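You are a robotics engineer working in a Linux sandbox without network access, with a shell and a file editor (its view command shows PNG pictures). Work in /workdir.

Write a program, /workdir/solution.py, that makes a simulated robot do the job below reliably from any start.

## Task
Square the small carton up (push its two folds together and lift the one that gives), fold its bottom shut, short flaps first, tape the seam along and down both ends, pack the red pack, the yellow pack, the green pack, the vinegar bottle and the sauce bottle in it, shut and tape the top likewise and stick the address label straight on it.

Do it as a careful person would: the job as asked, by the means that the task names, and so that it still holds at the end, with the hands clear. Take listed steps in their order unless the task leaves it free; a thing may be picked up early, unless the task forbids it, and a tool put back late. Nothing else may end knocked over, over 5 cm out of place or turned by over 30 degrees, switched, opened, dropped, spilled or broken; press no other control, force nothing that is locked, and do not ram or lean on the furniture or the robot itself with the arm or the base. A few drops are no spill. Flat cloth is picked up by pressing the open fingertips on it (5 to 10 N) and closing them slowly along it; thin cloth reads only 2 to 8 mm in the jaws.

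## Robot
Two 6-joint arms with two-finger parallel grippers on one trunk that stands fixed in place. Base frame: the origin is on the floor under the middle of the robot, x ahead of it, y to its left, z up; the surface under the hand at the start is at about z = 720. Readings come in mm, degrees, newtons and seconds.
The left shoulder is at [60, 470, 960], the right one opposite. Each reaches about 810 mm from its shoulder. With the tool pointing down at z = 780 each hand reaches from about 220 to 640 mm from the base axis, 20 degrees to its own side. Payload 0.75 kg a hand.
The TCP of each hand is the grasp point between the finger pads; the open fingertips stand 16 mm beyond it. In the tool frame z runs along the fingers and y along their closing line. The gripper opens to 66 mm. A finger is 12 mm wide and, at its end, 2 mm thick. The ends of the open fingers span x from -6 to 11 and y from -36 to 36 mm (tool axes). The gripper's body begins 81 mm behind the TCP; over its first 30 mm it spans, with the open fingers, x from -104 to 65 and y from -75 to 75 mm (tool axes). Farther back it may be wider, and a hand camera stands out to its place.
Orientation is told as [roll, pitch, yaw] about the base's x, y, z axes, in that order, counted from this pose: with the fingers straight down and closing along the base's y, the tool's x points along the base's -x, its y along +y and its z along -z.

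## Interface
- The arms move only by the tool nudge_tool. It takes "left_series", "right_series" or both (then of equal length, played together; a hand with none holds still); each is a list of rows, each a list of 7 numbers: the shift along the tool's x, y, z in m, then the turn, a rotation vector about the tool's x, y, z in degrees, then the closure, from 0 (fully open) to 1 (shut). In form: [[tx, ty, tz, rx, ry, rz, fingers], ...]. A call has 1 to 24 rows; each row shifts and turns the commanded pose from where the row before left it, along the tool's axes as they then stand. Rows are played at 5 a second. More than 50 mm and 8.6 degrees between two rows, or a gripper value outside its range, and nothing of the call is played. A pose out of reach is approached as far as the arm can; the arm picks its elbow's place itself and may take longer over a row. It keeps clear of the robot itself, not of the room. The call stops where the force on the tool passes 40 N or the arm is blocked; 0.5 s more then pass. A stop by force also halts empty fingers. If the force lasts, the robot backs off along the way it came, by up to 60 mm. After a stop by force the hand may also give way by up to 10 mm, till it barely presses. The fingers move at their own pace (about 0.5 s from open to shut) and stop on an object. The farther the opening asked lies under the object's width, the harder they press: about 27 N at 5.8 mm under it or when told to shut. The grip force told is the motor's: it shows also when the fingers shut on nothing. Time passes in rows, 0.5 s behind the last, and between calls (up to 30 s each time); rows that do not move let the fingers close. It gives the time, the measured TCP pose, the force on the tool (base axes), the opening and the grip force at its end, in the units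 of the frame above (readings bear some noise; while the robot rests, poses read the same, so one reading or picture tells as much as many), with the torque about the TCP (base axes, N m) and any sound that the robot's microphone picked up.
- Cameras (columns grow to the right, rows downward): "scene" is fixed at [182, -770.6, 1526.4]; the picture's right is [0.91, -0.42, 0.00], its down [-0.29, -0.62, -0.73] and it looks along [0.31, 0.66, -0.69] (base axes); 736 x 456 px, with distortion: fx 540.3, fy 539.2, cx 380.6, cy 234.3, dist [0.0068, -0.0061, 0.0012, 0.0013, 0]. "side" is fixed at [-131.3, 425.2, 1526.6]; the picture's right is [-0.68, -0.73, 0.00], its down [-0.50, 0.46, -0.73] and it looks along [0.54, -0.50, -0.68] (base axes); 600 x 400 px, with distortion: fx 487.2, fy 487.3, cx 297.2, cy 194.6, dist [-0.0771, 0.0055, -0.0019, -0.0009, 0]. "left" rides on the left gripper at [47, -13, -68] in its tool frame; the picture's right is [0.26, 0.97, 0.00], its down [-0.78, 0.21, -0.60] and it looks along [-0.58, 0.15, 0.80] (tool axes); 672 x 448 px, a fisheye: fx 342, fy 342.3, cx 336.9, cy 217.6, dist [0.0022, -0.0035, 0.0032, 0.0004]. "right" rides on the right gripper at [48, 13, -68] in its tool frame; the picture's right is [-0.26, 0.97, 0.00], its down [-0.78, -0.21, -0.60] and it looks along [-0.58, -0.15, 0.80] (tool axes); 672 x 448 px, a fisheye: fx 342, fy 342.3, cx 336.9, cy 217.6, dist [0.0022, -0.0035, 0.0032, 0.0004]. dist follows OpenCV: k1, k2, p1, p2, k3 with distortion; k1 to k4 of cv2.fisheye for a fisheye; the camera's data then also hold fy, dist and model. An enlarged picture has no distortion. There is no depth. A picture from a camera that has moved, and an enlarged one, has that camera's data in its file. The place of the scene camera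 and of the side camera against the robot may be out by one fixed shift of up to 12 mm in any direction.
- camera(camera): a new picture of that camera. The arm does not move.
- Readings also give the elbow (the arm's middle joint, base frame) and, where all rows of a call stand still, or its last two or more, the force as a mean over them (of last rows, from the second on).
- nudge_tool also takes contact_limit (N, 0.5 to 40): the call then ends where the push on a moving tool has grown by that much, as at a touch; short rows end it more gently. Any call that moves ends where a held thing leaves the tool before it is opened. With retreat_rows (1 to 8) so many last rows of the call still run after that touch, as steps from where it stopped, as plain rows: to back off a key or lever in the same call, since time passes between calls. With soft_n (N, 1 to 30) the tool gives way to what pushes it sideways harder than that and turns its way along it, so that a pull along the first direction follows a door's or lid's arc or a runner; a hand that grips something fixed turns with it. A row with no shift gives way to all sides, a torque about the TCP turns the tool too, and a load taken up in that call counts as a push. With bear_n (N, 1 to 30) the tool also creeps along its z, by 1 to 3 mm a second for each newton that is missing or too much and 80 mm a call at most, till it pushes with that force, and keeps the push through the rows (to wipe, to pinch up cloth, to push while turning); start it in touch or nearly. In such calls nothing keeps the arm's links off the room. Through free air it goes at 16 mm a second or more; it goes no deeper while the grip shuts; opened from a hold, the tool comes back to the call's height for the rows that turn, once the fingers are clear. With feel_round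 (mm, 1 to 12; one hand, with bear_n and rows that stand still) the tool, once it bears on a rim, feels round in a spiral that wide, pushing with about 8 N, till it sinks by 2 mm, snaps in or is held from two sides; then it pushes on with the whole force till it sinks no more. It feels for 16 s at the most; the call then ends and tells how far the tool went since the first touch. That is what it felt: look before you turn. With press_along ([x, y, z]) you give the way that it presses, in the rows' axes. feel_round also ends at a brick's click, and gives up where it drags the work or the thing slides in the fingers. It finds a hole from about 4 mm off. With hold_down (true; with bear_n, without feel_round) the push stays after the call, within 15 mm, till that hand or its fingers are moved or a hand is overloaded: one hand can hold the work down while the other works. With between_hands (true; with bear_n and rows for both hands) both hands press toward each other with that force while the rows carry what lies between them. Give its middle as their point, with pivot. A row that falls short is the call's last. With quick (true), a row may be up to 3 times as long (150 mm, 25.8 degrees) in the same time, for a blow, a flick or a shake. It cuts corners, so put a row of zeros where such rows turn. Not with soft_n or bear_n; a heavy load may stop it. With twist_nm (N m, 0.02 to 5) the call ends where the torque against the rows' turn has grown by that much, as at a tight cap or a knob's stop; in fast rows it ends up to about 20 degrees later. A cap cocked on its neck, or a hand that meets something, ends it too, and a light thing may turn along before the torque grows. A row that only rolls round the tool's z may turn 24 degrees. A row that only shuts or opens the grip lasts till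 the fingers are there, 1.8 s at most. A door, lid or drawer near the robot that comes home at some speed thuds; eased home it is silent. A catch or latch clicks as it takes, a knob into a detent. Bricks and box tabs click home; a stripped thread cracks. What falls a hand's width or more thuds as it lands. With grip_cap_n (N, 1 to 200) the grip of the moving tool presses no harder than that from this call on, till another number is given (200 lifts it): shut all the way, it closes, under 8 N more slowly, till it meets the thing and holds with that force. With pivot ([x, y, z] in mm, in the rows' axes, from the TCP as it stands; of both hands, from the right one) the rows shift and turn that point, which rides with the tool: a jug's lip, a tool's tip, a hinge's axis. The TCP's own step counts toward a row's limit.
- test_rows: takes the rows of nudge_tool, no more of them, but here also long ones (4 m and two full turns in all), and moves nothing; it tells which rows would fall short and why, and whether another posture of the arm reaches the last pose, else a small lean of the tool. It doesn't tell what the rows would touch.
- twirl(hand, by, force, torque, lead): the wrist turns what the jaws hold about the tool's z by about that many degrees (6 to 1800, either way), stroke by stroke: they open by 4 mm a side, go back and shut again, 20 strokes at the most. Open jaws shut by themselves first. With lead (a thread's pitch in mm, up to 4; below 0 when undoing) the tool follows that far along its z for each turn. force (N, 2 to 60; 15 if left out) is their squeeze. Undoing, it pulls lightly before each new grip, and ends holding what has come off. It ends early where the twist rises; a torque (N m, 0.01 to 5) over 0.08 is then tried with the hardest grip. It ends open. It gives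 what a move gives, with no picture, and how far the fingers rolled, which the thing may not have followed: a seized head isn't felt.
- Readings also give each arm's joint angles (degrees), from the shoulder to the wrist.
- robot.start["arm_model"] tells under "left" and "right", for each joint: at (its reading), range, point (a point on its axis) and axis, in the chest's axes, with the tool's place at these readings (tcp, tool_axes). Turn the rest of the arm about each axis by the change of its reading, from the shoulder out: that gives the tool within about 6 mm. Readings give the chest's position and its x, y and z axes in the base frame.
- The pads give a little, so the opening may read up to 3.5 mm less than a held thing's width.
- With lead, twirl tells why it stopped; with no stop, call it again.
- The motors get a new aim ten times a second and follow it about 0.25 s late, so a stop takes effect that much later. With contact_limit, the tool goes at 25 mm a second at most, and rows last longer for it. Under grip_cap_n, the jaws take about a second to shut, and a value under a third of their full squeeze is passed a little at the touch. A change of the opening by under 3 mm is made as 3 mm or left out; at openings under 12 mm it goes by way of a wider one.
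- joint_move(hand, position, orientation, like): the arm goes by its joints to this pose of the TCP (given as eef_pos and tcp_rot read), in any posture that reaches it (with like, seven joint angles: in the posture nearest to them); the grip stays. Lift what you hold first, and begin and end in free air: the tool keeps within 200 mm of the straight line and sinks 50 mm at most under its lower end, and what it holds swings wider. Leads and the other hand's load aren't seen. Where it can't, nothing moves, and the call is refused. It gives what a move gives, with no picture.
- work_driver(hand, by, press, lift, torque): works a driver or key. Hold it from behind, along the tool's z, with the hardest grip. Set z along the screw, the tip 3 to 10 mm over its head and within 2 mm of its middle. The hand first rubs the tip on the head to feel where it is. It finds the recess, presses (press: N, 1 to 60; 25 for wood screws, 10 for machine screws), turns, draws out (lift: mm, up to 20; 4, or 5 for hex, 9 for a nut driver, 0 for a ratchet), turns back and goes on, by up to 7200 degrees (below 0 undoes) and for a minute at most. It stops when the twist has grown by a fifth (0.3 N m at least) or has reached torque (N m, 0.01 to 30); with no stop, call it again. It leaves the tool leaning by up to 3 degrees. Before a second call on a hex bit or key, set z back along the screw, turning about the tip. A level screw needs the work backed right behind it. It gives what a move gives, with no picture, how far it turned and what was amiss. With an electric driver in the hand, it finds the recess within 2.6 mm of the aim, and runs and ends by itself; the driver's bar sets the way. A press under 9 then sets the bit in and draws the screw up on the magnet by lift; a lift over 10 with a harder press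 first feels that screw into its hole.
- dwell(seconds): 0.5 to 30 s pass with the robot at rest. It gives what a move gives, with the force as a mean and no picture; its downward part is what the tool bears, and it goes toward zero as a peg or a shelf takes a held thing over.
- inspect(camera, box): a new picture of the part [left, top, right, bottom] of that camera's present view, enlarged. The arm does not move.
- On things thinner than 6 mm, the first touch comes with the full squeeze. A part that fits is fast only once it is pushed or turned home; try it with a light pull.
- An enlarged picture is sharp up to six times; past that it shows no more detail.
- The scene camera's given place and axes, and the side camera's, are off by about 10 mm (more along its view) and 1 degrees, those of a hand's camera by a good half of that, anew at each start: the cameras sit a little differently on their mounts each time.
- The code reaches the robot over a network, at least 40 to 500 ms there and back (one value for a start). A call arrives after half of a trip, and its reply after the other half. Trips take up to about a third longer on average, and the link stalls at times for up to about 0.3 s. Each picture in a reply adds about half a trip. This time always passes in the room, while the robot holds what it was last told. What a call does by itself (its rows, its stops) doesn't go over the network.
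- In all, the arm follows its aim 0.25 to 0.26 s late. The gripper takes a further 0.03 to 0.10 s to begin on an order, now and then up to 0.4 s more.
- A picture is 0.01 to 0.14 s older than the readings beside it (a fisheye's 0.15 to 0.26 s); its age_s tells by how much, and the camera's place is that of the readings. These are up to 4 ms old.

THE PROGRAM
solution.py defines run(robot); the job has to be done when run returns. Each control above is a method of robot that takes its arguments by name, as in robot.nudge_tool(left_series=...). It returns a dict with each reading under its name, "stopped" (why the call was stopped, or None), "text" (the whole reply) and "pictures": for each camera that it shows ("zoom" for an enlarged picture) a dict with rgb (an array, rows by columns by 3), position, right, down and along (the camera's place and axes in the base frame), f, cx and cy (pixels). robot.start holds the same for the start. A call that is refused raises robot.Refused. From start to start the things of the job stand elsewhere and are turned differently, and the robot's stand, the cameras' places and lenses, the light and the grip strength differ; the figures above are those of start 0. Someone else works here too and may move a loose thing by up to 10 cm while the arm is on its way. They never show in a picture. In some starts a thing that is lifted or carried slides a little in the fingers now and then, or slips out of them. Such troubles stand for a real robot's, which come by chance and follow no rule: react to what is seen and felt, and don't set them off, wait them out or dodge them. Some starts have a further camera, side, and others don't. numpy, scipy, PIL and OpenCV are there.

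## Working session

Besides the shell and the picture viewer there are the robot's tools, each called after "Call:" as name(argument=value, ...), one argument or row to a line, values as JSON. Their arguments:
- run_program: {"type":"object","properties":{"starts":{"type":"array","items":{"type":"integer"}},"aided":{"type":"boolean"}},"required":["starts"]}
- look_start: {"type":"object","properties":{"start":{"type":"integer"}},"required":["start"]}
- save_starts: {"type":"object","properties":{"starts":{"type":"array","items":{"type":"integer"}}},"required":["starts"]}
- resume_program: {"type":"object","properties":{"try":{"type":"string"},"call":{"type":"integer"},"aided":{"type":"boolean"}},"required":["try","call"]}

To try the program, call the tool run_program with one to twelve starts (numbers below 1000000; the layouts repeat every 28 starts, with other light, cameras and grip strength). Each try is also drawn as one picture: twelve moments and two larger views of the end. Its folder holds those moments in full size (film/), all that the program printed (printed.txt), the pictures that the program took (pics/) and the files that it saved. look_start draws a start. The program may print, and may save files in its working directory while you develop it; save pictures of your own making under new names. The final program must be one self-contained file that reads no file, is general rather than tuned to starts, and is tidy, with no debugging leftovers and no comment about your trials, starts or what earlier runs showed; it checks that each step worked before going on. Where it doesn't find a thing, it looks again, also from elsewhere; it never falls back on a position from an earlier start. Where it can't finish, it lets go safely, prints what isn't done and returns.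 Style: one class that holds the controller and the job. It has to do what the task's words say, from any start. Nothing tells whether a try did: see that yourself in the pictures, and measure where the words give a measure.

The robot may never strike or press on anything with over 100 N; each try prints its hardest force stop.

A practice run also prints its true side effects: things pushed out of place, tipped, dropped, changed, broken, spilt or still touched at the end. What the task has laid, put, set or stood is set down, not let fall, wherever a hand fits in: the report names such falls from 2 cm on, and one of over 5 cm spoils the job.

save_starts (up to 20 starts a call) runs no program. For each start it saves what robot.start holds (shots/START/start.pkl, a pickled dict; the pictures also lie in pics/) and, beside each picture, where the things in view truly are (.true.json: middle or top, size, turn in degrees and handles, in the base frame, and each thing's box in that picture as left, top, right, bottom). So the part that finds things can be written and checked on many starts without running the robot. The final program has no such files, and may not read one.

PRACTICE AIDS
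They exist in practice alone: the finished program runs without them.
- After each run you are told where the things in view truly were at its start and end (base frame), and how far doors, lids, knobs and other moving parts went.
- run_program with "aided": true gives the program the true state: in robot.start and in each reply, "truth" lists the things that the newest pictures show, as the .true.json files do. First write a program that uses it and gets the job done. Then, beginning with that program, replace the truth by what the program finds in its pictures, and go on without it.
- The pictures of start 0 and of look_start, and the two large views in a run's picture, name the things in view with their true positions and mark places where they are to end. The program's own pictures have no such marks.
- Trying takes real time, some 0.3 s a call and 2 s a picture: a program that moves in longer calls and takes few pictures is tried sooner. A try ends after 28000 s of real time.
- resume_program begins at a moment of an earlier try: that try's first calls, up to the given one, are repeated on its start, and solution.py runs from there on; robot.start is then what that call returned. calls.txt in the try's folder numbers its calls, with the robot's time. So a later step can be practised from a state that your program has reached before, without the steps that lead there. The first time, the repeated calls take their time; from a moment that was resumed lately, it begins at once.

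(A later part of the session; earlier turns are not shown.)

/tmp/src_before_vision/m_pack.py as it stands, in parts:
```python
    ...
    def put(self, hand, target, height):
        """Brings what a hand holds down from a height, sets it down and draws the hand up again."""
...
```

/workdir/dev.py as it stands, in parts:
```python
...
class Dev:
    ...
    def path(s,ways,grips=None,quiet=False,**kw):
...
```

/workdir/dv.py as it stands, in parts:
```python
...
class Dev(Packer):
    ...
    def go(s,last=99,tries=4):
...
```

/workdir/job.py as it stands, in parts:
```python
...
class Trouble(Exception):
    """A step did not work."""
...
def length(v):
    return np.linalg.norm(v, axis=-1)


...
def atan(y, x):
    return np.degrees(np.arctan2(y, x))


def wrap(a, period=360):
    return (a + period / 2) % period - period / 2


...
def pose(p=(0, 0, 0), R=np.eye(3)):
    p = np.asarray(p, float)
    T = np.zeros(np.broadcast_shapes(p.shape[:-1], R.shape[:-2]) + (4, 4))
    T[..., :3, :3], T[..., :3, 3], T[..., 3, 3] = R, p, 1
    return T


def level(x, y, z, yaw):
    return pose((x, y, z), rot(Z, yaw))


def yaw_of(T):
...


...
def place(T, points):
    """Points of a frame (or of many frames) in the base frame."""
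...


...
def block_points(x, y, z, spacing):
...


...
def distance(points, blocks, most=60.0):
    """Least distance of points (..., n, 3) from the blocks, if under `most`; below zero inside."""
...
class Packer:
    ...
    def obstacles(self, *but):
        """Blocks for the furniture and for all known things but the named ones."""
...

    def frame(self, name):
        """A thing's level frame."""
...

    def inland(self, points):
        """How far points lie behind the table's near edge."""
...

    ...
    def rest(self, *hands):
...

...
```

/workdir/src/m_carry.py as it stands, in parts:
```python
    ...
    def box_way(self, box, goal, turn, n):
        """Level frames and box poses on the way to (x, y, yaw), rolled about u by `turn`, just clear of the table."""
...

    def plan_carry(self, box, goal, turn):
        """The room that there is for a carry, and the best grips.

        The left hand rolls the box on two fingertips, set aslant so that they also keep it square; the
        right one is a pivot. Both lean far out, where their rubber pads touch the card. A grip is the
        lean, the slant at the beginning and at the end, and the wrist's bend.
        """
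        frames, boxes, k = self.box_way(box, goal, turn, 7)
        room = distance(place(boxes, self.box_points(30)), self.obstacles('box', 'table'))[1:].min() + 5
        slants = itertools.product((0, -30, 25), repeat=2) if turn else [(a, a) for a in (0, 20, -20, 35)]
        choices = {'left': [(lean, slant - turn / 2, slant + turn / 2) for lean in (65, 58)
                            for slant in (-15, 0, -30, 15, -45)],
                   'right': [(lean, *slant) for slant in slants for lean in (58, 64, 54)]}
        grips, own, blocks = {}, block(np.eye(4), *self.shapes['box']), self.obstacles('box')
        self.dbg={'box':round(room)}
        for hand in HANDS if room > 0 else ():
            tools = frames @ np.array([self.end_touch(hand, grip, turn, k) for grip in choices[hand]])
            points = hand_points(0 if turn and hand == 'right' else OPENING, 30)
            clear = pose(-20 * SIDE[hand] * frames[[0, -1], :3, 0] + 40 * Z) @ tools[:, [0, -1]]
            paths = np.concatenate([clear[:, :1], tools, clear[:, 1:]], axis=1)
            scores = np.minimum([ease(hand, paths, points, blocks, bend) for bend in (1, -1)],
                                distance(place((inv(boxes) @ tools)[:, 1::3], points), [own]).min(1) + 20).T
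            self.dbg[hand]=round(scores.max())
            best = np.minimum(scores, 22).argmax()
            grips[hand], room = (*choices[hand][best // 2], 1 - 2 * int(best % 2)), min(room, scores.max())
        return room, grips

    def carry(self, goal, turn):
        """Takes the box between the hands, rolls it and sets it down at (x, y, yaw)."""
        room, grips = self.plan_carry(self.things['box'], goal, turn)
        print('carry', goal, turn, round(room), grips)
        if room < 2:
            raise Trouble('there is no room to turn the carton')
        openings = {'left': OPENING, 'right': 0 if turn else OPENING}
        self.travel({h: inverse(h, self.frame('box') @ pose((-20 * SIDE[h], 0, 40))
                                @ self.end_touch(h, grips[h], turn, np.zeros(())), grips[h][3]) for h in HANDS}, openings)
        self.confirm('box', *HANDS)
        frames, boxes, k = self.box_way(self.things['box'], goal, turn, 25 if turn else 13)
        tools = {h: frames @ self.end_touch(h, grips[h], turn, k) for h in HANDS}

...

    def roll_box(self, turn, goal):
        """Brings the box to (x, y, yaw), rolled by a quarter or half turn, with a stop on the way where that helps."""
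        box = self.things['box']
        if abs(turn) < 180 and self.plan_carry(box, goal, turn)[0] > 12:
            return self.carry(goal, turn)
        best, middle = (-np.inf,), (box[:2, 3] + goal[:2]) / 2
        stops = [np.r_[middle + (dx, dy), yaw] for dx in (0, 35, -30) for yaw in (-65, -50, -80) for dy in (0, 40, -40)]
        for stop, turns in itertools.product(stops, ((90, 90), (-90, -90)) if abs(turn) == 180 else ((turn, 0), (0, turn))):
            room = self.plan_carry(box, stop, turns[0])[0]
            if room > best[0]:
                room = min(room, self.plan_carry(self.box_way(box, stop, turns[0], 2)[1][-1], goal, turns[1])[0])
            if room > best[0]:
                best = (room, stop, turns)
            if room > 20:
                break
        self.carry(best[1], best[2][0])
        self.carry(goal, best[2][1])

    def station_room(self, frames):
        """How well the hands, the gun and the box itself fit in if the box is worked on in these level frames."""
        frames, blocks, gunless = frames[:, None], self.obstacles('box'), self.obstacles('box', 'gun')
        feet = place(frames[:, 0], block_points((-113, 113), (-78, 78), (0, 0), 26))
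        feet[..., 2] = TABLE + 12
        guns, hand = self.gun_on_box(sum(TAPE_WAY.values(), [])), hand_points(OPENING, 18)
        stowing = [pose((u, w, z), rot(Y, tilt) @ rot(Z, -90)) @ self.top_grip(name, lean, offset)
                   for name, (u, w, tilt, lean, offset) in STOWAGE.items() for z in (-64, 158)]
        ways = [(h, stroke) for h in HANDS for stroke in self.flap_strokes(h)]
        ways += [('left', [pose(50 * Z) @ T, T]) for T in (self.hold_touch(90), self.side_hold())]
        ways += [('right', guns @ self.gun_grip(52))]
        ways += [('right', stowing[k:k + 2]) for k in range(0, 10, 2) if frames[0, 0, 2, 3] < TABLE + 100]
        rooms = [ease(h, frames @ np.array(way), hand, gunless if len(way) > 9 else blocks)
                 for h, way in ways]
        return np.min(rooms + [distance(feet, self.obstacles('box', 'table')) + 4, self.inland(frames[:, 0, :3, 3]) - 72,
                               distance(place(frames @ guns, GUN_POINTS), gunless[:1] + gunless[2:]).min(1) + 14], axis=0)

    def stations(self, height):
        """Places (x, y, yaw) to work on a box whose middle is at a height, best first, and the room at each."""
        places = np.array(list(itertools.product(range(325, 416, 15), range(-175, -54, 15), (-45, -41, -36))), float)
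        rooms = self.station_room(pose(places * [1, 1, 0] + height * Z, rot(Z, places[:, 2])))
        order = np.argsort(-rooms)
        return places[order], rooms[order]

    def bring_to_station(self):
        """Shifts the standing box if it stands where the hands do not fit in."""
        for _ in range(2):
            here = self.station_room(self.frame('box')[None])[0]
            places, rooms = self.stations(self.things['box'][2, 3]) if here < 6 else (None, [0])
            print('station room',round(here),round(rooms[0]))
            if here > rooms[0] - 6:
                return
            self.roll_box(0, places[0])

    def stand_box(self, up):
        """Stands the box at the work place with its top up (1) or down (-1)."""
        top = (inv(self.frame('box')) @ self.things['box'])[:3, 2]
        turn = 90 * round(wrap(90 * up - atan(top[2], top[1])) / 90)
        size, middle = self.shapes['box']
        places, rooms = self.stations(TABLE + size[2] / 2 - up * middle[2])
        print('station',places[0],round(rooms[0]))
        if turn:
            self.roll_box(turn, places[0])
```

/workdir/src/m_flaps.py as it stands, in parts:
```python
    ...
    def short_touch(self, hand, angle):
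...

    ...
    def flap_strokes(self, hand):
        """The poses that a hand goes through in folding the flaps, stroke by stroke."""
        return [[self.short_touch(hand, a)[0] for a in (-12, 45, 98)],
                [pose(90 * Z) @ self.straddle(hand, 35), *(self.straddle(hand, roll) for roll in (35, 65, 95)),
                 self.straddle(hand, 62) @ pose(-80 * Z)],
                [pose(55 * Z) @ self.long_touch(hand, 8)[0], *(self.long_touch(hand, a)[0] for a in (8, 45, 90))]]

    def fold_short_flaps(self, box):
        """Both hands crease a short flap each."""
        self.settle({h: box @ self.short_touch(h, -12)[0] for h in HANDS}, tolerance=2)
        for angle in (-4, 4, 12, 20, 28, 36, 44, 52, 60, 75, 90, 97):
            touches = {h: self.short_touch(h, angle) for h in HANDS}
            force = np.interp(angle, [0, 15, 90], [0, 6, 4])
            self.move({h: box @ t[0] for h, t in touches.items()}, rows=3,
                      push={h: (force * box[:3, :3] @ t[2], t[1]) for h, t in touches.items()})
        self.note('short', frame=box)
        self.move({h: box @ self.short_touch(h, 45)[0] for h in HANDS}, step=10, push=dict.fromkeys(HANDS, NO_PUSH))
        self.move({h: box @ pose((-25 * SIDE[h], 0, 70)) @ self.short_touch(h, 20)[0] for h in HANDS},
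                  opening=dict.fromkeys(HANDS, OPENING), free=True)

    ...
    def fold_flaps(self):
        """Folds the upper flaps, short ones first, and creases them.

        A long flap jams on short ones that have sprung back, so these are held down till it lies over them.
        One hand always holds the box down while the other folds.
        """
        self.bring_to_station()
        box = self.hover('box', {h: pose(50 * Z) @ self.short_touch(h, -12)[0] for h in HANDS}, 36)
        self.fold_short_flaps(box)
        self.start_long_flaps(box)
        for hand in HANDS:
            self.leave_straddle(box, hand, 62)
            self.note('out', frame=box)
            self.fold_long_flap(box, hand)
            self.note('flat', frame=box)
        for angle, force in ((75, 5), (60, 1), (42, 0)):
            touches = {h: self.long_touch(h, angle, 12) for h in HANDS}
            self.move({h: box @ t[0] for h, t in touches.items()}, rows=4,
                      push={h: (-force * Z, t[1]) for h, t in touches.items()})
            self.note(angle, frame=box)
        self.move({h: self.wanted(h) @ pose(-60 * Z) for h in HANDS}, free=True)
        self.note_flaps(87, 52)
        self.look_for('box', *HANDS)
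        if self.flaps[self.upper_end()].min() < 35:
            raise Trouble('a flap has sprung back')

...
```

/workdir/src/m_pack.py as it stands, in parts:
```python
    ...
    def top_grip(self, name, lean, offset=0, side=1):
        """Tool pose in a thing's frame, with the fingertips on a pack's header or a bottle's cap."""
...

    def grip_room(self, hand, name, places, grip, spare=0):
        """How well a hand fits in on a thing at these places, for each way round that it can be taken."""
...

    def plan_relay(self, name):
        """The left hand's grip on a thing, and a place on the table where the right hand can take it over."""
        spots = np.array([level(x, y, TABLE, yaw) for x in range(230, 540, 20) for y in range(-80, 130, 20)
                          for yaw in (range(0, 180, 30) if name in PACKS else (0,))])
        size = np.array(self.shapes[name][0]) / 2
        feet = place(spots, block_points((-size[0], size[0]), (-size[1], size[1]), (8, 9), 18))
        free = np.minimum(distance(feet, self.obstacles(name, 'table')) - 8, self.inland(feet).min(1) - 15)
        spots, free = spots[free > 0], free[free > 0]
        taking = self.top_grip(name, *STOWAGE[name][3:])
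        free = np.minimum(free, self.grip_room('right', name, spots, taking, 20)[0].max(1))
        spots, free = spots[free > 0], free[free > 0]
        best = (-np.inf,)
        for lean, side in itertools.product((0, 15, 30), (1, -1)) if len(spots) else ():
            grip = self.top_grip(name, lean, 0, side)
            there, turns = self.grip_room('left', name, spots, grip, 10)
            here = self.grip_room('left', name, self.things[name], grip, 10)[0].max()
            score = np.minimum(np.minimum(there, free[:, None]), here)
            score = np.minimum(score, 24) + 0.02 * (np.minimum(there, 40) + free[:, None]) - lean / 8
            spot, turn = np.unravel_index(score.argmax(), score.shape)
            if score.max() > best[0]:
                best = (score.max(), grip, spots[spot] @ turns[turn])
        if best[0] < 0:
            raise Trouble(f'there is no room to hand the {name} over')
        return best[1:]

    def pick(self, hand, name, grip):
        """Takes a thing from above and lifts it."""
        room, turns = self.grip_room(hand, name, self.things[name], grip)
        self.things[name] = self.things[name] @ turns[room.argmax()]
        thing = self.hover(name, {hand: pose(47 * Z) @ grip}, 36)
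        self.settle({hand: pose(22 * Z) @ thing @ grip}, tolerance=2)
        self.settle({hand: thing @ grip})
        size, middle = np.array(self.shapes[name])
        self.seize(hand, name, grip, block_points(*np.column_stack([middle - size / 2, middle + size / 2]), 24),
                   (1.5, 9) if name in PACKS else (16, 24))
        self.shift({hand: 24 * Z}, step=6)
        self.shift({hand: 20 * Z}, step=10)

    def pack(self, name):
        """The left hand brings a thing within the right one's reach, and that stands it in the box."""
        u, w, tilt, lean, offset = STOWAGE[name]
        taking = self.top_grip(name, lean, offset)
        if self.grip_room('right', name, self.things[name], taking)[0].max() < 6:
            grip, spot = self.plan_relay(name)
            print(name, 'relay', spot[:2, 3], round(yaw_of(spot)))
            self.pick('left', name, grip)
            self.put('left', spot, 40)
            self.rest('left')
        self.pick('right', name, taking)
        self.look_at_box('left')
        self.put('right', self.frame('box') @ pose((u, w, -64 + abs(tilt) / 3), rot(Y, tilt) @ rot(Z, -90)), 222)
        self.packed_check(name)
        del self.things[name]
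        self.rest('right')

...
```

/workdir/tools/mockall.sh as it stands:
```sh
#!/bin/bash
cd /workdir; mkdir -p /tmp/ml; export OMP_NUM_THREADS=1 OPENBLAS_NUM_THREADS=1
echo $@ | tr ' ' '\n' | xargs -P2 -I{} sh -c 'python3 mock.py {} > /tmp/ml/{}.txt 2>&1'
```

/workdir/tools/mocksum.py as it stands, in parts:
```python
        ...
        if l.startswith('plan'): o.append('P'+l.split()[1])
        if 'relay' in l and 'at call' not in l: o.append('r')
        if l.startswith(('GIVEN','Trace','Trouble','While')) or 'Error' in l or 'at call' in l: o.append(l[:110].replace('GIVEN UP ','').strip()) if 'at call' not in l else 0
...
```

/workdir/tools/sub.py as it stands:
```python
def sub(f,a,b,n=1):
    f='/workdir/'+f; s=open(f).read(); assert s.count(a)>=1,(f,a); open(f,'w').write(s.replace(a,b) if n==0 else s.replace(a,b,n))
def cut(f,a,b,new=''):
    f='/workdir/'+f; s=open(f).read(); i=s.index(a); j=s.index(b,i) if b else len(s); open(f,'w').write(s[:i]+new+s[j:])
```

View /workdir/view/m.png

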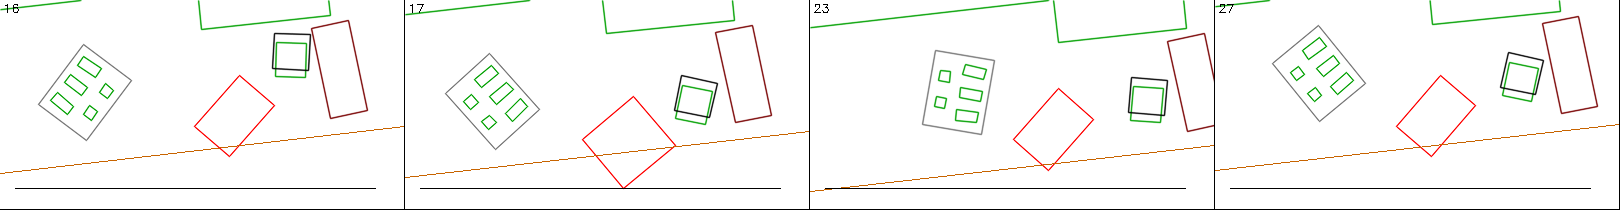

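```bash
cd /workdir; python3 - <<'E'
import sys; sys.path.insert(0,'tools')
from sub import *
sub('src/m_carry.py',"""[1:].min() + 5
        slants""","""[1:].min() + 5
        room = min(room, self.inland(frames[-1, :3, 3]) - 65)
        slants""")
sub('src/m_carry.py',"def plan_carry(self, box, goal, turn):","def plan_carry(self, box, goal, turn, least=0):")
sub('src/m_carry.py',"""        for hand in HANDS if room > 0 else ():
            tools""","""        for hand in HANDS:
            if room <= least:
                break
            tools""")
sub('src/m_carry.py',"The room that there is for a carry, and the best grips.","The room that there is for a carry and, if that is more than `least`, the best grips.")
sub('src/m_carry.py',"if room < 2:","if room <= 0:")
cut('src/m_carry.py',"    def roll_box(","    def station_room",'''    def plan_rolls(self, turn, goal):
        """The room for bringing the box to (x, y, yaw), rolled by `turn`, and the carries: one, or two with a stop."""
        box = self.things['box']
        best = (self.plan_carry(box, goal, turn)[0] + 4 if abs(turn) < 180 else 0, [(goal, turn)])
        stops = itertools.product((30, 60, 0, 90, -30), (0, 40, -40), (-80, -65, -50))
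        pairs = ((-90, -90), (90, 90)) if abs(turn) == 180 else {(turn, 0), (0, turn)}
        for turns, (dx, dy, yaw) in itertools.product(pairs, stops):
            if best[0] > 14:
                break
            stop = np.r_[(box[:2, 3] + goal[:2]) / 2 + (dx, dy), yaw]
            room = self.plan_carry(box, stop, turns[0], best[0])[0]
            if room > best[0]:
                room = min(room, self.plan_carry(self.box_way(box, stop, turns[0], 2)[1][-1], goal, turns[1], best[0])[0])
            if room > best[0]:
                best = (room, [(stop, turns[0]), (goal, turns[1])])
        return best

''')
cut('src/m_carry.py',"    def stations(",None,'''    def stations(self, height):
        """Places (x, y, yaw) to work on a box whose middle is at a height, best first, and the room at each.

        The upright box stands more to the right, which leaves room beside it for handing the goods over.
        """
        places = np.array(list(itertools.product(range(325, 431, 15), range(-175, -54, 15), (-45, -41, -36))), float)
        rooms = self.station_room(pose(places * [1, 1, 0] + height * Z, rot(Z, places[:, 2])))
        order = np.argsort(-rooms + (height < TABLE + 100) * np.maximum(places[:, 1] + 135, 0) / 5)
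        return places[order], rooms[order]

    def shift_box(self, turn, places, rooms):
        """Carries the box to the first of the places that it can well be brought to, or else to the best."""
        best, tried = (0, None), []
        for goal, room in zip(places, rooms):
            if room > best[0] + 2 and best[0] < 6 and all(length(goal[:2] - other) > 25 for other in tried):
                tried.append(goal[:2])
                way_room, carries = self.plan_rolls(turn, goal)
                best = max(best, (min(room, way_room), carries), key=lambda way: way[0])
        if not best[1]:
            raise Trouble('there is no room to work on the carton')
        print('station',best[1][-1][0],round(best[0]))
        for goal, turn in best[1]:
            self.carry(goal, turn)

    def bring_to_station(self):
        """Shifts the standing box if it stands where the hands do not fit in."""
        for _ in range(2):
            here = self.station_room(self.frame('box')[None])[0]
            places, rooms = self.stations(self.things['box'][2, 3]) if here < 4 else (None, [0])
            print('room',round(here),round(rooms[0]))
            if here > rooms[0] - 6:
                return
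            self.shift_box(0, places, rooms)

    def stand_box(self, up):
        """Stands the box at a work place with its top up (1) or down (-1)."""
        top = (inv(self.frame('box')) @ self.things['box'])[:3, 2]
        turn = 90 * round(wrap(90 * up - atan(top[2], top[1])) / 90)
        size, middle = self.shapes['box']
        if turn:
            self.shift_box(turn, *self.stations(TABLE + size[2] / 2 - up * middle[2]))
''')
sub('src/m_flaps.py',"return [[self.short_touch(hand, a)[0] for a in (-12, 45, 98)],","return [[pose(50 * Z) @ self.short_touch(hand, -12)[0], *(self.short_touch(hand, a)[0] for a in (-12, 45, 98))],")
sub('src/m_flaps.py',"pose((-25 * SIDE[h], 0, 70)) @ self.short_touch(h, 20)[0]","pose(52 * Z) @ self.short_touch(h, -12)[0]")
cut('src/m_pack.py',"    def plan_relay(","    def pick(",'''    def plan_relay(self, name, hand, taking):
        """How well a hand can bring a thing to where the right one can take it with a grip; its own grip; that place."""
        grips = [(self.grip_room(hand, name, self.things[name], grip, 8)[0].max(), lean, grip)
                 for lean in (0, 15, 30, 45) for side in (1, -1) for grip in [self.top_grip(name, lean, 0, side)]]
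        grips, best = [grip for grip in grips if grip[0] > 0], (-np.inf,)
        if not grips:
            return best
        spots = np.array([level(x, y, TABLE, yaw) for x in range(230, 560, 20)
                          for y in (range(-80, 190, 20) if hand == 'left' else range(-400, 130, 25))
                          for yaw in (range(0, 180, 30) if name in PACKS else (0,))])
        size = np.array(self.shapes[name][0]) / 2
        feet = place(spots, block_points((-size[0], size[0]), (-size[1], size[1]), (8, 9), 18))
        free = np.minimum(distance(feet, self.obstacles(name, 'table')) - 8, self.inland(feet).min(1) - 12)
        spots, free = spots[free > 0], free[free > 0]
        free = np.minimum(free, self.grip_room('right', name, spots, taking, 14)[0].max(1))
        spots, free = spots[free > 0], free[free > 0]
        for here, lean, grip in grips if len(spots) else ():
            there, turns = self.grip_room(hand, name, spots, grip, 8)
            score = np.minimum(np.minimum(there, free[:, None]), min(here, 24) - 0.1)
            score = score * (1 - lean / 200) + 0.02 * (np.minimum(there, 40) + free[:, None])
            spot, turn = np.unravel_index(score.argmax(), score.shape)
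            if score.max() > best[0]:
                best = (score.max(), grip, spots[spot] @ turns[turn])
        return best

    def bring_in_reach(self, name, taking):
        """Sets a thing where the right hand can take it with a grip. From afar, that takes a turn by each hand."""
        for _ in range(3):
            if self.grip_room('right', name, self.things[name], taking)[0].max() > 4:
                return
            best = (0,)
            for hand, then, cost in (('left', taking, 0), ('right', taking, 0), ('left', self.top_grip(name, 45), 0.7)):
                if best[0] < 10:
                    score, *way = self.plan_relay(name, hand, then)
                    best = max(best, (score * (1 - cost), hand, *way), key=lambda relay: relay[0])
            if not best[0]:
                break
            _, hand, grip, spot = best
            print(name, 'relay', hand, round(_), spot[:2, 3], round(yaw_of(spot)))
            self.pick(hand, name, grip)
            self.put(hand, spot, 40)
            if hand == 'left':
                self.rest(hand)
        raise Trouble(f'there is no room to hand the {name} over')

''')
cut('src/m_pack.py',"        if self.grip_room('right', name, self.things[name], taking)[0].max() < 6:","        self.pick('right'","        self.bring_in_reach(name, taking)\n")
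sub('src/m_pack.py','"""The left hand brings a thing within the right one\'s reach, and that stands it in the box."""','"""Stands a thing in the box with the right hand."""')
sub('tools/mocksum.py',"o.append('r')","o.append(l.split('relay')[1].split()[0][0]+l.split('relay')[1].split()[1])")
E
tools/sol <<'E'
@guard
def run(robot): Dev(robot).go(tries=1)
E
time tools/mockall.sh 1 3 8 13 16 17 23 25 27 21; python3 tools/mocksum.py 1 3 8 13 16 17 23 25 27 21| cut -c1-250
```

```text
1 P20 P20 S[ 340 -100 -41 ] 22 c-90:22 c0:33 S[355 -85 -41 ] 11 c-90:13 c-90:11 l16 l16 l16 l25 l25 OK 14
3 P20 P20 S[ 340 -100 -41 ] 22 c-90:22 c0:32 S[ 370 -145 -41 ] 16 c-90:16 c-90:21 l25 l25 l25 l25 l25 OK 12
8 P3 P3 S[ 340 -160 -45 ] 17 c-90:13 S[ 340 -175 -45 ] 6 c-90:7 c-90:6 l21 l21 l21 l25 OK 14
13 P22 S[355 -85 -41 ] 29 c-90:28 S[355 -85 -41 ] 11 c-90:21 c-90:11 l7 r18 l7 r18 l7 r18 l15 l15 OK 14
16 P21 P21 S[400 -85 -41 ] 16 c-90:14 S[ 415 -130 -41 ] 17 c90:27 c90:17 l8 r20 l8 r20 l8 r20 l24 l24 OK 13
17 P20 P20 S[385 -85 -41 ] 18 c-90:14 S[ 400 -100 -41 ] 16 c-90:16 c-90:16 l7 r14 l7 r14 l7 r14 l13 l13 OK 12
23 P17 P17 S[355 -85 -41 ] 29 c-90:28 S[ 370 -160 -41 ] 13 c-90:16 c-90:13 l16 l25 l25 l25 l25 OK 13
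25 P30 S[340 -85 -41 ] 17 c-90:13 S[370 -55 -36 ] 7 c-90:12 c-90:7 l6 r18 l6 r18 l6 r18 l12 l12 OK 11
27 P20 P20 S[ 415 -100 -41 ] 9 c-90:13 S[ 415 -130 -41 ] 16 c90:16 c90:17 l7 r20 l8 r20 l8 r20 l24 l24 OK 12
21 P23 P23 S[370 -85 -41 ] 24 c-90:20 S[ 400 -160 -41 ] 8 c-90:20 c-90:8 l21 l21 l21 l25 l25 OK 12
real	1m4.994s
user	2m4.725s
sys	0m3.204s
```

```bash
cd /workdir; cat solution.py | head -20; wc -l src/*.py job.py; ls runs | tail -8; cat build.py; cat tools/sol
```

```text
import sys; sys.path.insert(0,'/workdir')
from dv import *
@guard
def run(robot): Dev(robot).go(tries=1)
   183 src/a_base.py
    48 src/b_const.py
    78 src/c_optics.py
    95 src/d_shapes.py
   214 src/e_models.py
   181 src/m_carry.py
   172 src/m_control.py
   101 src/m_find.py
   124 src/m_flaps.py
    57 src/m_hold.py
    48 src/m_job.py
    80 src/m_label.py
    90 src/m_pack.py
   107 src/m_plan.py
   122 src/m_sight.py
   143 src/m_square.py
   119 src/m_tape.py
  1982 job.py
  3944 total
099_start0
100_start0
100_start12
100_start2
100_start5
100_start7
100_start8
101_start5
"""Concatenates src/ into job.py (the self-contained program)."""
import glob
mod=''.join(open(f).read() for f in sorted(glob.glob('/workdir/src/[a-l]_*.py')))
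order=['control','plan','sight','find','hold','square','carry','flaps','tape','pack','label','job']
import os
meth='\n'.join(open(f'/workdir/src/m_{n}.py').read() for n in order if os.path.exists(f'/workdir/src/m_{n}.py'))
open('/workdir/job.py','w').write(mod+'\n\nclass Packer:\n    """The controller and the job."""\n\n'+meth+'\n\ndef run(robot):\n    Packer(robot).work()\n')
#!/bin/bash
# usage: tools/sol < body   (dev solution with header)
cd /workdir; python3 build.py; (echo "import sys; sys.path.insert(0,'/workdir')"; echo "from dv import *"; cat) > solution.py; python3 -m py_compile solution.py job.py dv.py
```

```bash
cd /workdir; cat dv.py
```

```text
"""Dev harness around job.Packer (not part of the final program)."""
import sys,pickle,os,time,traceback
import numpy as np
np.set_printoptions(precision=1,suppress=True,linewidth=170)
import job
from job import *
def tolog(): sys.stdout=open('log.txt','w',buffering=1)
class Spy:
    """wraps the robot: counts calls, keeps truths"""
    def __init__(s,robot,n=0):
        s.r=robot; s.start=robot.start; s.Refused=robot.Refused; s.T={}; s.n=n; s.note(robot.start)
    def note(s,r):
        s.last=r
        for t in r.get('truth',[]): s.T[t['name']]=t
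    def __getattr__(s,k):
        f=getattr(s.r,k)
        def g(**a):
            r=f(**a); s.n+=1; s.note(r)
            if r.get('stopped'): print('   STOP',s.n,r['stopped'][:140])
            for key in r:
                if 'approached' in key: print('   SHORT',s.n,key,r[key])
            return r
        return g
def lv(t,z=TABLE): return level(t['centre'][0],t['centre'][1],z,t['yaw'])
def room(G):
    E=level(G[0,3]-213,G[1,3],TABLE,6.7); C=E@pose((392,235,0))
    return {'far side':E@pose((0,-G[1,3],0)),'card':C,'card top':C}
def world(T):
    W={'flat carton':lv(T['small carton'])@pose((75,0,0))}
    for n in PACKS+BOTTLES: W[n]=lv(T[n],726)
    W['tray']=lv(T['yellow pack'])@pose((40,0,0)); W['label']=lv(T['address label'],795); W['feeder']=lv(T['address label'])@pose((0,28,0))
    W['gun']=lv(T['red tape gun']) if 'red tape gun' in T else level(W['feeder'][0,3]+20,W['feeder'][1,3]-160,TABLE,12)
    return {**W,**room(W['gun'])}
def world_of(k,T):
    import glob
    F=[f for f in sorted(glob.glob('/workdir/runs/1*_start*/s1.pkl')+glob.glob('/workdir/runs/093_start*/s1.pkl')) if int(f.split('start')[1].split('/')[0])%28==k]
    if F: return pickle.load(open(F[-1],'rb'))['things']
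    W=world(T); x=pickle.load(open('/workdir/rooms_raw.pkl','rb'))[k]['far side'][0,3]+5; y=W['gun'][1,3]
    if k==16: x=300
    W['gun']=level(x+215-.115*y,y,TABLE,12); W['far side']=level(x,0,TABLE,6.5); W['card']=W['card top']=level(x+400-.115*(y+245),y+245,TABLE,6); return W
MOCK=bool(os.environ.get('MOCK'))
TRUE={'flat carton':'small carton','box':'small carton','gun':'red tape gun','label':'address label'}
class Dev(Packer):
    def __init__(s,robot,state=None):
        s.V=[]; s.sounds=[]; s.heard=''; s.sunk=0.; s.first=0; s.quiet=False
        Packer.__init__(s,Spy(robot))
        if state:
            d=pickle.load(open(state,'rb')); s.robot.T={**d.pop('_T'),**s.robot.T}; s.robot.n=d.pop('_n'); s.__dict__.update(d)
            if MOCK: s.robot.r.aim=dict(s.aim)
    def save(s,name):
        d={k:v for k,v in s.__dict__.items() if k not in('robot','V') and not callable(v)}; d['reply']={k:v for k,v in s.reply.items() if k not in('pictures','truth')}
        pickle.dump(dict(d,_T=s.robot.T,_n=s.robot.n),open(name+'.pkl','wb')); pickle.dump(s.V,open('views.pkl','wb'))
    def take(s,r):
        Packer.take(s,r); s.sounds+=[line for line in r['text'].split('\n') if line.startswith('heard')]
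    def carton(s):
        T={t['name']:t for t in s.robot.last.get('truth',[])}; sh=lambda n:''.join(w[0] for w in n.split()[2:])
        c=T.get('small carton'); return ' '.join(f"{sh(n)}:{t['now']:.0f}" for n,t in sorted(T.items()) if 'now' in t and 'carton' in n and abs(t['now'])>.5 and sh(n)!='bw')+(f" c{[int(x) for x in c['centre']]} {c['yaw']:.0f} {c['tilt']}" if c else '')
    def note(s,tag,hands=HANDS,frame=None):
        if MOCK: return
        F=frame if frame is not None else s.things.get('box',s.things.get('flat carton',np.eye(4))); R=F[:3,:3].T
        print('     ',s.robot.n,tag,*[f"{h[0]} e{R@(s.tool(h)-s.wanted(h))[:3,3]} F{(R@s.reply[h+'_force']).round().astype(int)}" for h in hands],'|',s.carton(),*s.sounds); s.sounds=[]
    def gunnote(s,tag,box,grip):
        if MOCK: return
        t=s.tool('right'); R=box[:3,:3].T
        print('     ',s.robot.n,*(tag if isinstance(tag,tuple) else [tag]),"roller",place(inv(box)@t@inv(grip),ROLLER),'F',(R@s.reply['right_force']).round().astype(int),'w',s.reply['right_width'],'|',s.carton()[-22:],*s.sounds); s.sounds=[]
    def view_of(s,hand,pic):
        v=Packer.view_of(s,hand,pic); v['n']=s.robot.n
        if not MOCK: s.V.append(dict({k:x for k,x in v.items() if k not in('rgb','image')},things=dict(s.things),flaps=s.flaps.copy(),shear=s.shear,taken=dict(s.taken),shapes=dict(s.shapes),truth={t['name']:t for t in s.robot.last.get('truth',[])},step=s.first))
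        return v
    def survey(s):
        if MOCK:
            s.swing({h:np.array(q,float) for h,q in zip(HANDS,SURVEY[-1])}); s.things=world_of(s.robot.r.k,s.robot.T)
            s.seat={h:pose([47,-13*SIDE[h],-68],axes([-.58,.15*SIDE[h],.8],x=np.array([.26*SIDE[h],.97,0]))) for h in HANDS}; return
        s.side='side' in s.robot.start['pictures']; Packer.survey(s); print('zero',*[s.zero[h] for h in HANDS])
    def calibrate(s,V):
        n=Packer.calibrate(s,V); s.V[-len(V):]=[dict(o,**{k:v[k] for k in('pose','tool','joints')}) for o,v in zip(s.V[-len(V):],V)]; print('agreeing',n); return n
    def fit(s,name,views,guess,slack,spread=None):
        if MOCK: return guess,np.zeros(9),1.
        r=Packer.fit(s,name,views,guess,slack,spread); s.lastviews=[v['n'] for v in views]; return r
    def find(s,name,*a):
        return True if MOCK else Packer.find(s,name,*a)
    def roll_tape(s,box,way,until=None):
        r=Packer.roll_tape(s,box,way,until); return 'rip' if MOCK else r
    def is_taped(s): return True if MOCK else Packer.is_taped(s)
    def tapenote(s,facing,box,way):
        if facing and way[0][0]==way[1][0]:
            m=np.fmax.reduce(likeness(seen_at(facing,place(box,[(way[0][0],0,z) for z in range(66,-10,-4)])),'tape')); print('   tail',[v['n'] for v in facing],''.join('?' if np.isnan(x) else str(min(9,int(x*10))) for x in m))
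    def adopt(s,name,T,ch,sup):
        if MOCK: return True
        old=s.things.get(name); ok=Packer.adopt(s,name,T,ch,sup); t=s.robot.T.get(TRUE.get(name,name)); out=f"   {'saw' if ok else 'MISS'} {name} {s.lastviews[-3:]} {sup:.2f} at {T[:3,3].round().astype(int)} {yaw_of(T):.0f}"
        if old is not None: out+=f" moved {(T-old)[:3,3]} {wrap(yaw_of(T)-yaw_of(old),180):.1f}"
        if t:
            c=place(T,{'box':(0,75,0),'flat carton':(-75,0,2)}.get(name,s.shapes[name][1])); out+=f" err {c-t['centre']} {0 if name in BOTTLES else wrap(yaw_of(T)-t['yaw'],180):.1f}"
        if name=='box': out+=f" sh {s.shear:.0f} {s.flaps.ravel().round().astype(int)} | {s.carton().split(' c[')[0]}"
        print(out,*s.sounds); s.sounds=[]; return ok
    def seize(s,hand,name,grip,points,widths): Packer.seize(s,hand,name,grip,points,(0,99) if MOCK else widths)
    def inhand(s,hand):
        if not MOCK and s.taken[hand][0]!='gun': s.photos(hand); print('   inhand',s.robot.n,s.reply[hand+'_width'])
    def packed_check(s,name):
        if MOCK: return
        v=s.photos('right'); T,_,sup=s.fit(name,v,s.things[name],0,(5,5,3,0,6,4)); t=s.robot.T.get(name)
        print('   packed',name,s.robot.n,'%.2f'%sup,(inv(s.things[name])@T)[:3,3],'true',place(inv(s.frame('box')),t['centre']),t['tilt'])
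    def see(s,tag,at):
        if not MOCK and tag in('hover','out','free'): s.photos('right')
        s.lab(tag,at,HANDS)
    def lab(p,tag,F,hands=('right',)):
        if MOCK: return
        if tag=='off': p.photos('right')
        t={t['name']:t for t in p.robot.last.get('truth',[])}.get('address label')
        print('     ',p.robot.n,tag,*([place(inv(F),t['centre']),'yaw',round(wrap(t['yaw']-yaw_of(F))),'tilt',t['tilt'],t['foot_top_z']] if t else []),*[f"{h[0]} e{F[:3,:3].T@(p.tool(h)-p.wanted(h))[:3,3]} w{p.reply[h+'_width']}" for h in hands],*p.sounds); p.sounds=[]
    def open_sleeve(s,st,h):
        if MOCK:
            F=s.things['flat carton']; o=s.tool; s.tool=s.wanted
            try: return Packer.open_sleeve(s,st,h)
            finally: del s.tool
        return Packer.open_sleeve(s,st,h)
    def go(s,last=99,tries=4):
        S=s.steps()
        while s.first<min(last,len(S)):
            title,step,needs=S[s.first]; print(f'== {s.first} {title} call {s.robot.n} t {s.reply["t"]:.0f} cpu {time.process_time():.0f}'); s.save(f's{s.first}'); left=[tries]
            def counted():
                left[0]-=1
                try: step()
                except Trouble as e:
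                    print('   at call',s.robot.n,'in',' < '.join(f.name for f in traceback.extract_tb(e.__traceback__)[:0:-1]))
                    if left[0]<=0: print('GIVEN UP',title,e); raise SystemExit
                    raise
            try: ok=s.attempt(title,counted,needs)
            except SystemExit: ok=False
            if not ok: print('FAILED',title); s.save('sx'); return
            s.first+=1
        print(f'== end call {s.robot.n} t {s.reply["t"]:.0f} cpu {time.process_time():.0f}'); s.save(f's{s.first}')
def guard(f):
    def run(robot):
        if not MOCK: tolog()
        try: f(robot)
        except Exception: traceback.print_exc(file=sys.stdout)
    return run
def fixedpix(pic,P):
    d=np.array(P,float)-pic['position']; z=d@pic['along']; return np.array([pic['cx']+pic['f']*(d@pic['right'])/z,pic['cy']+pic['f']*(d@pic['down'])/z]),z
def zoomat(p,cam,P,r):
    if MOCK: return
    pic=p.__dict__.setdefault('cams',{}).get(cam)
    if pic is None: pic=p.cams[cam]=p.robot.camera(camera=cam)['pictures'][cam]
    (x,y),z=fixedpix(pic,P); k=r*pic['f']/z; H,W=pic['rgb'].shape[:2]
    p.robot.inspect(camera=cam,box=[int(max(0,x-k*1.3)),int(max(0,y-k)),int(min(W,x+k*1.3)),int(min(H,y+k))])
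```

```bash
cd /workdir; tools/sol <<'E'
@guard
def run(robot): Dev(robot).go(tries=3)
E
cat solution.py
```

```text
import sys; sys.path.insert(0,'/workdir')
from dv import *
@guard
def run(robot): Dev(robot).go(tries=3)
```

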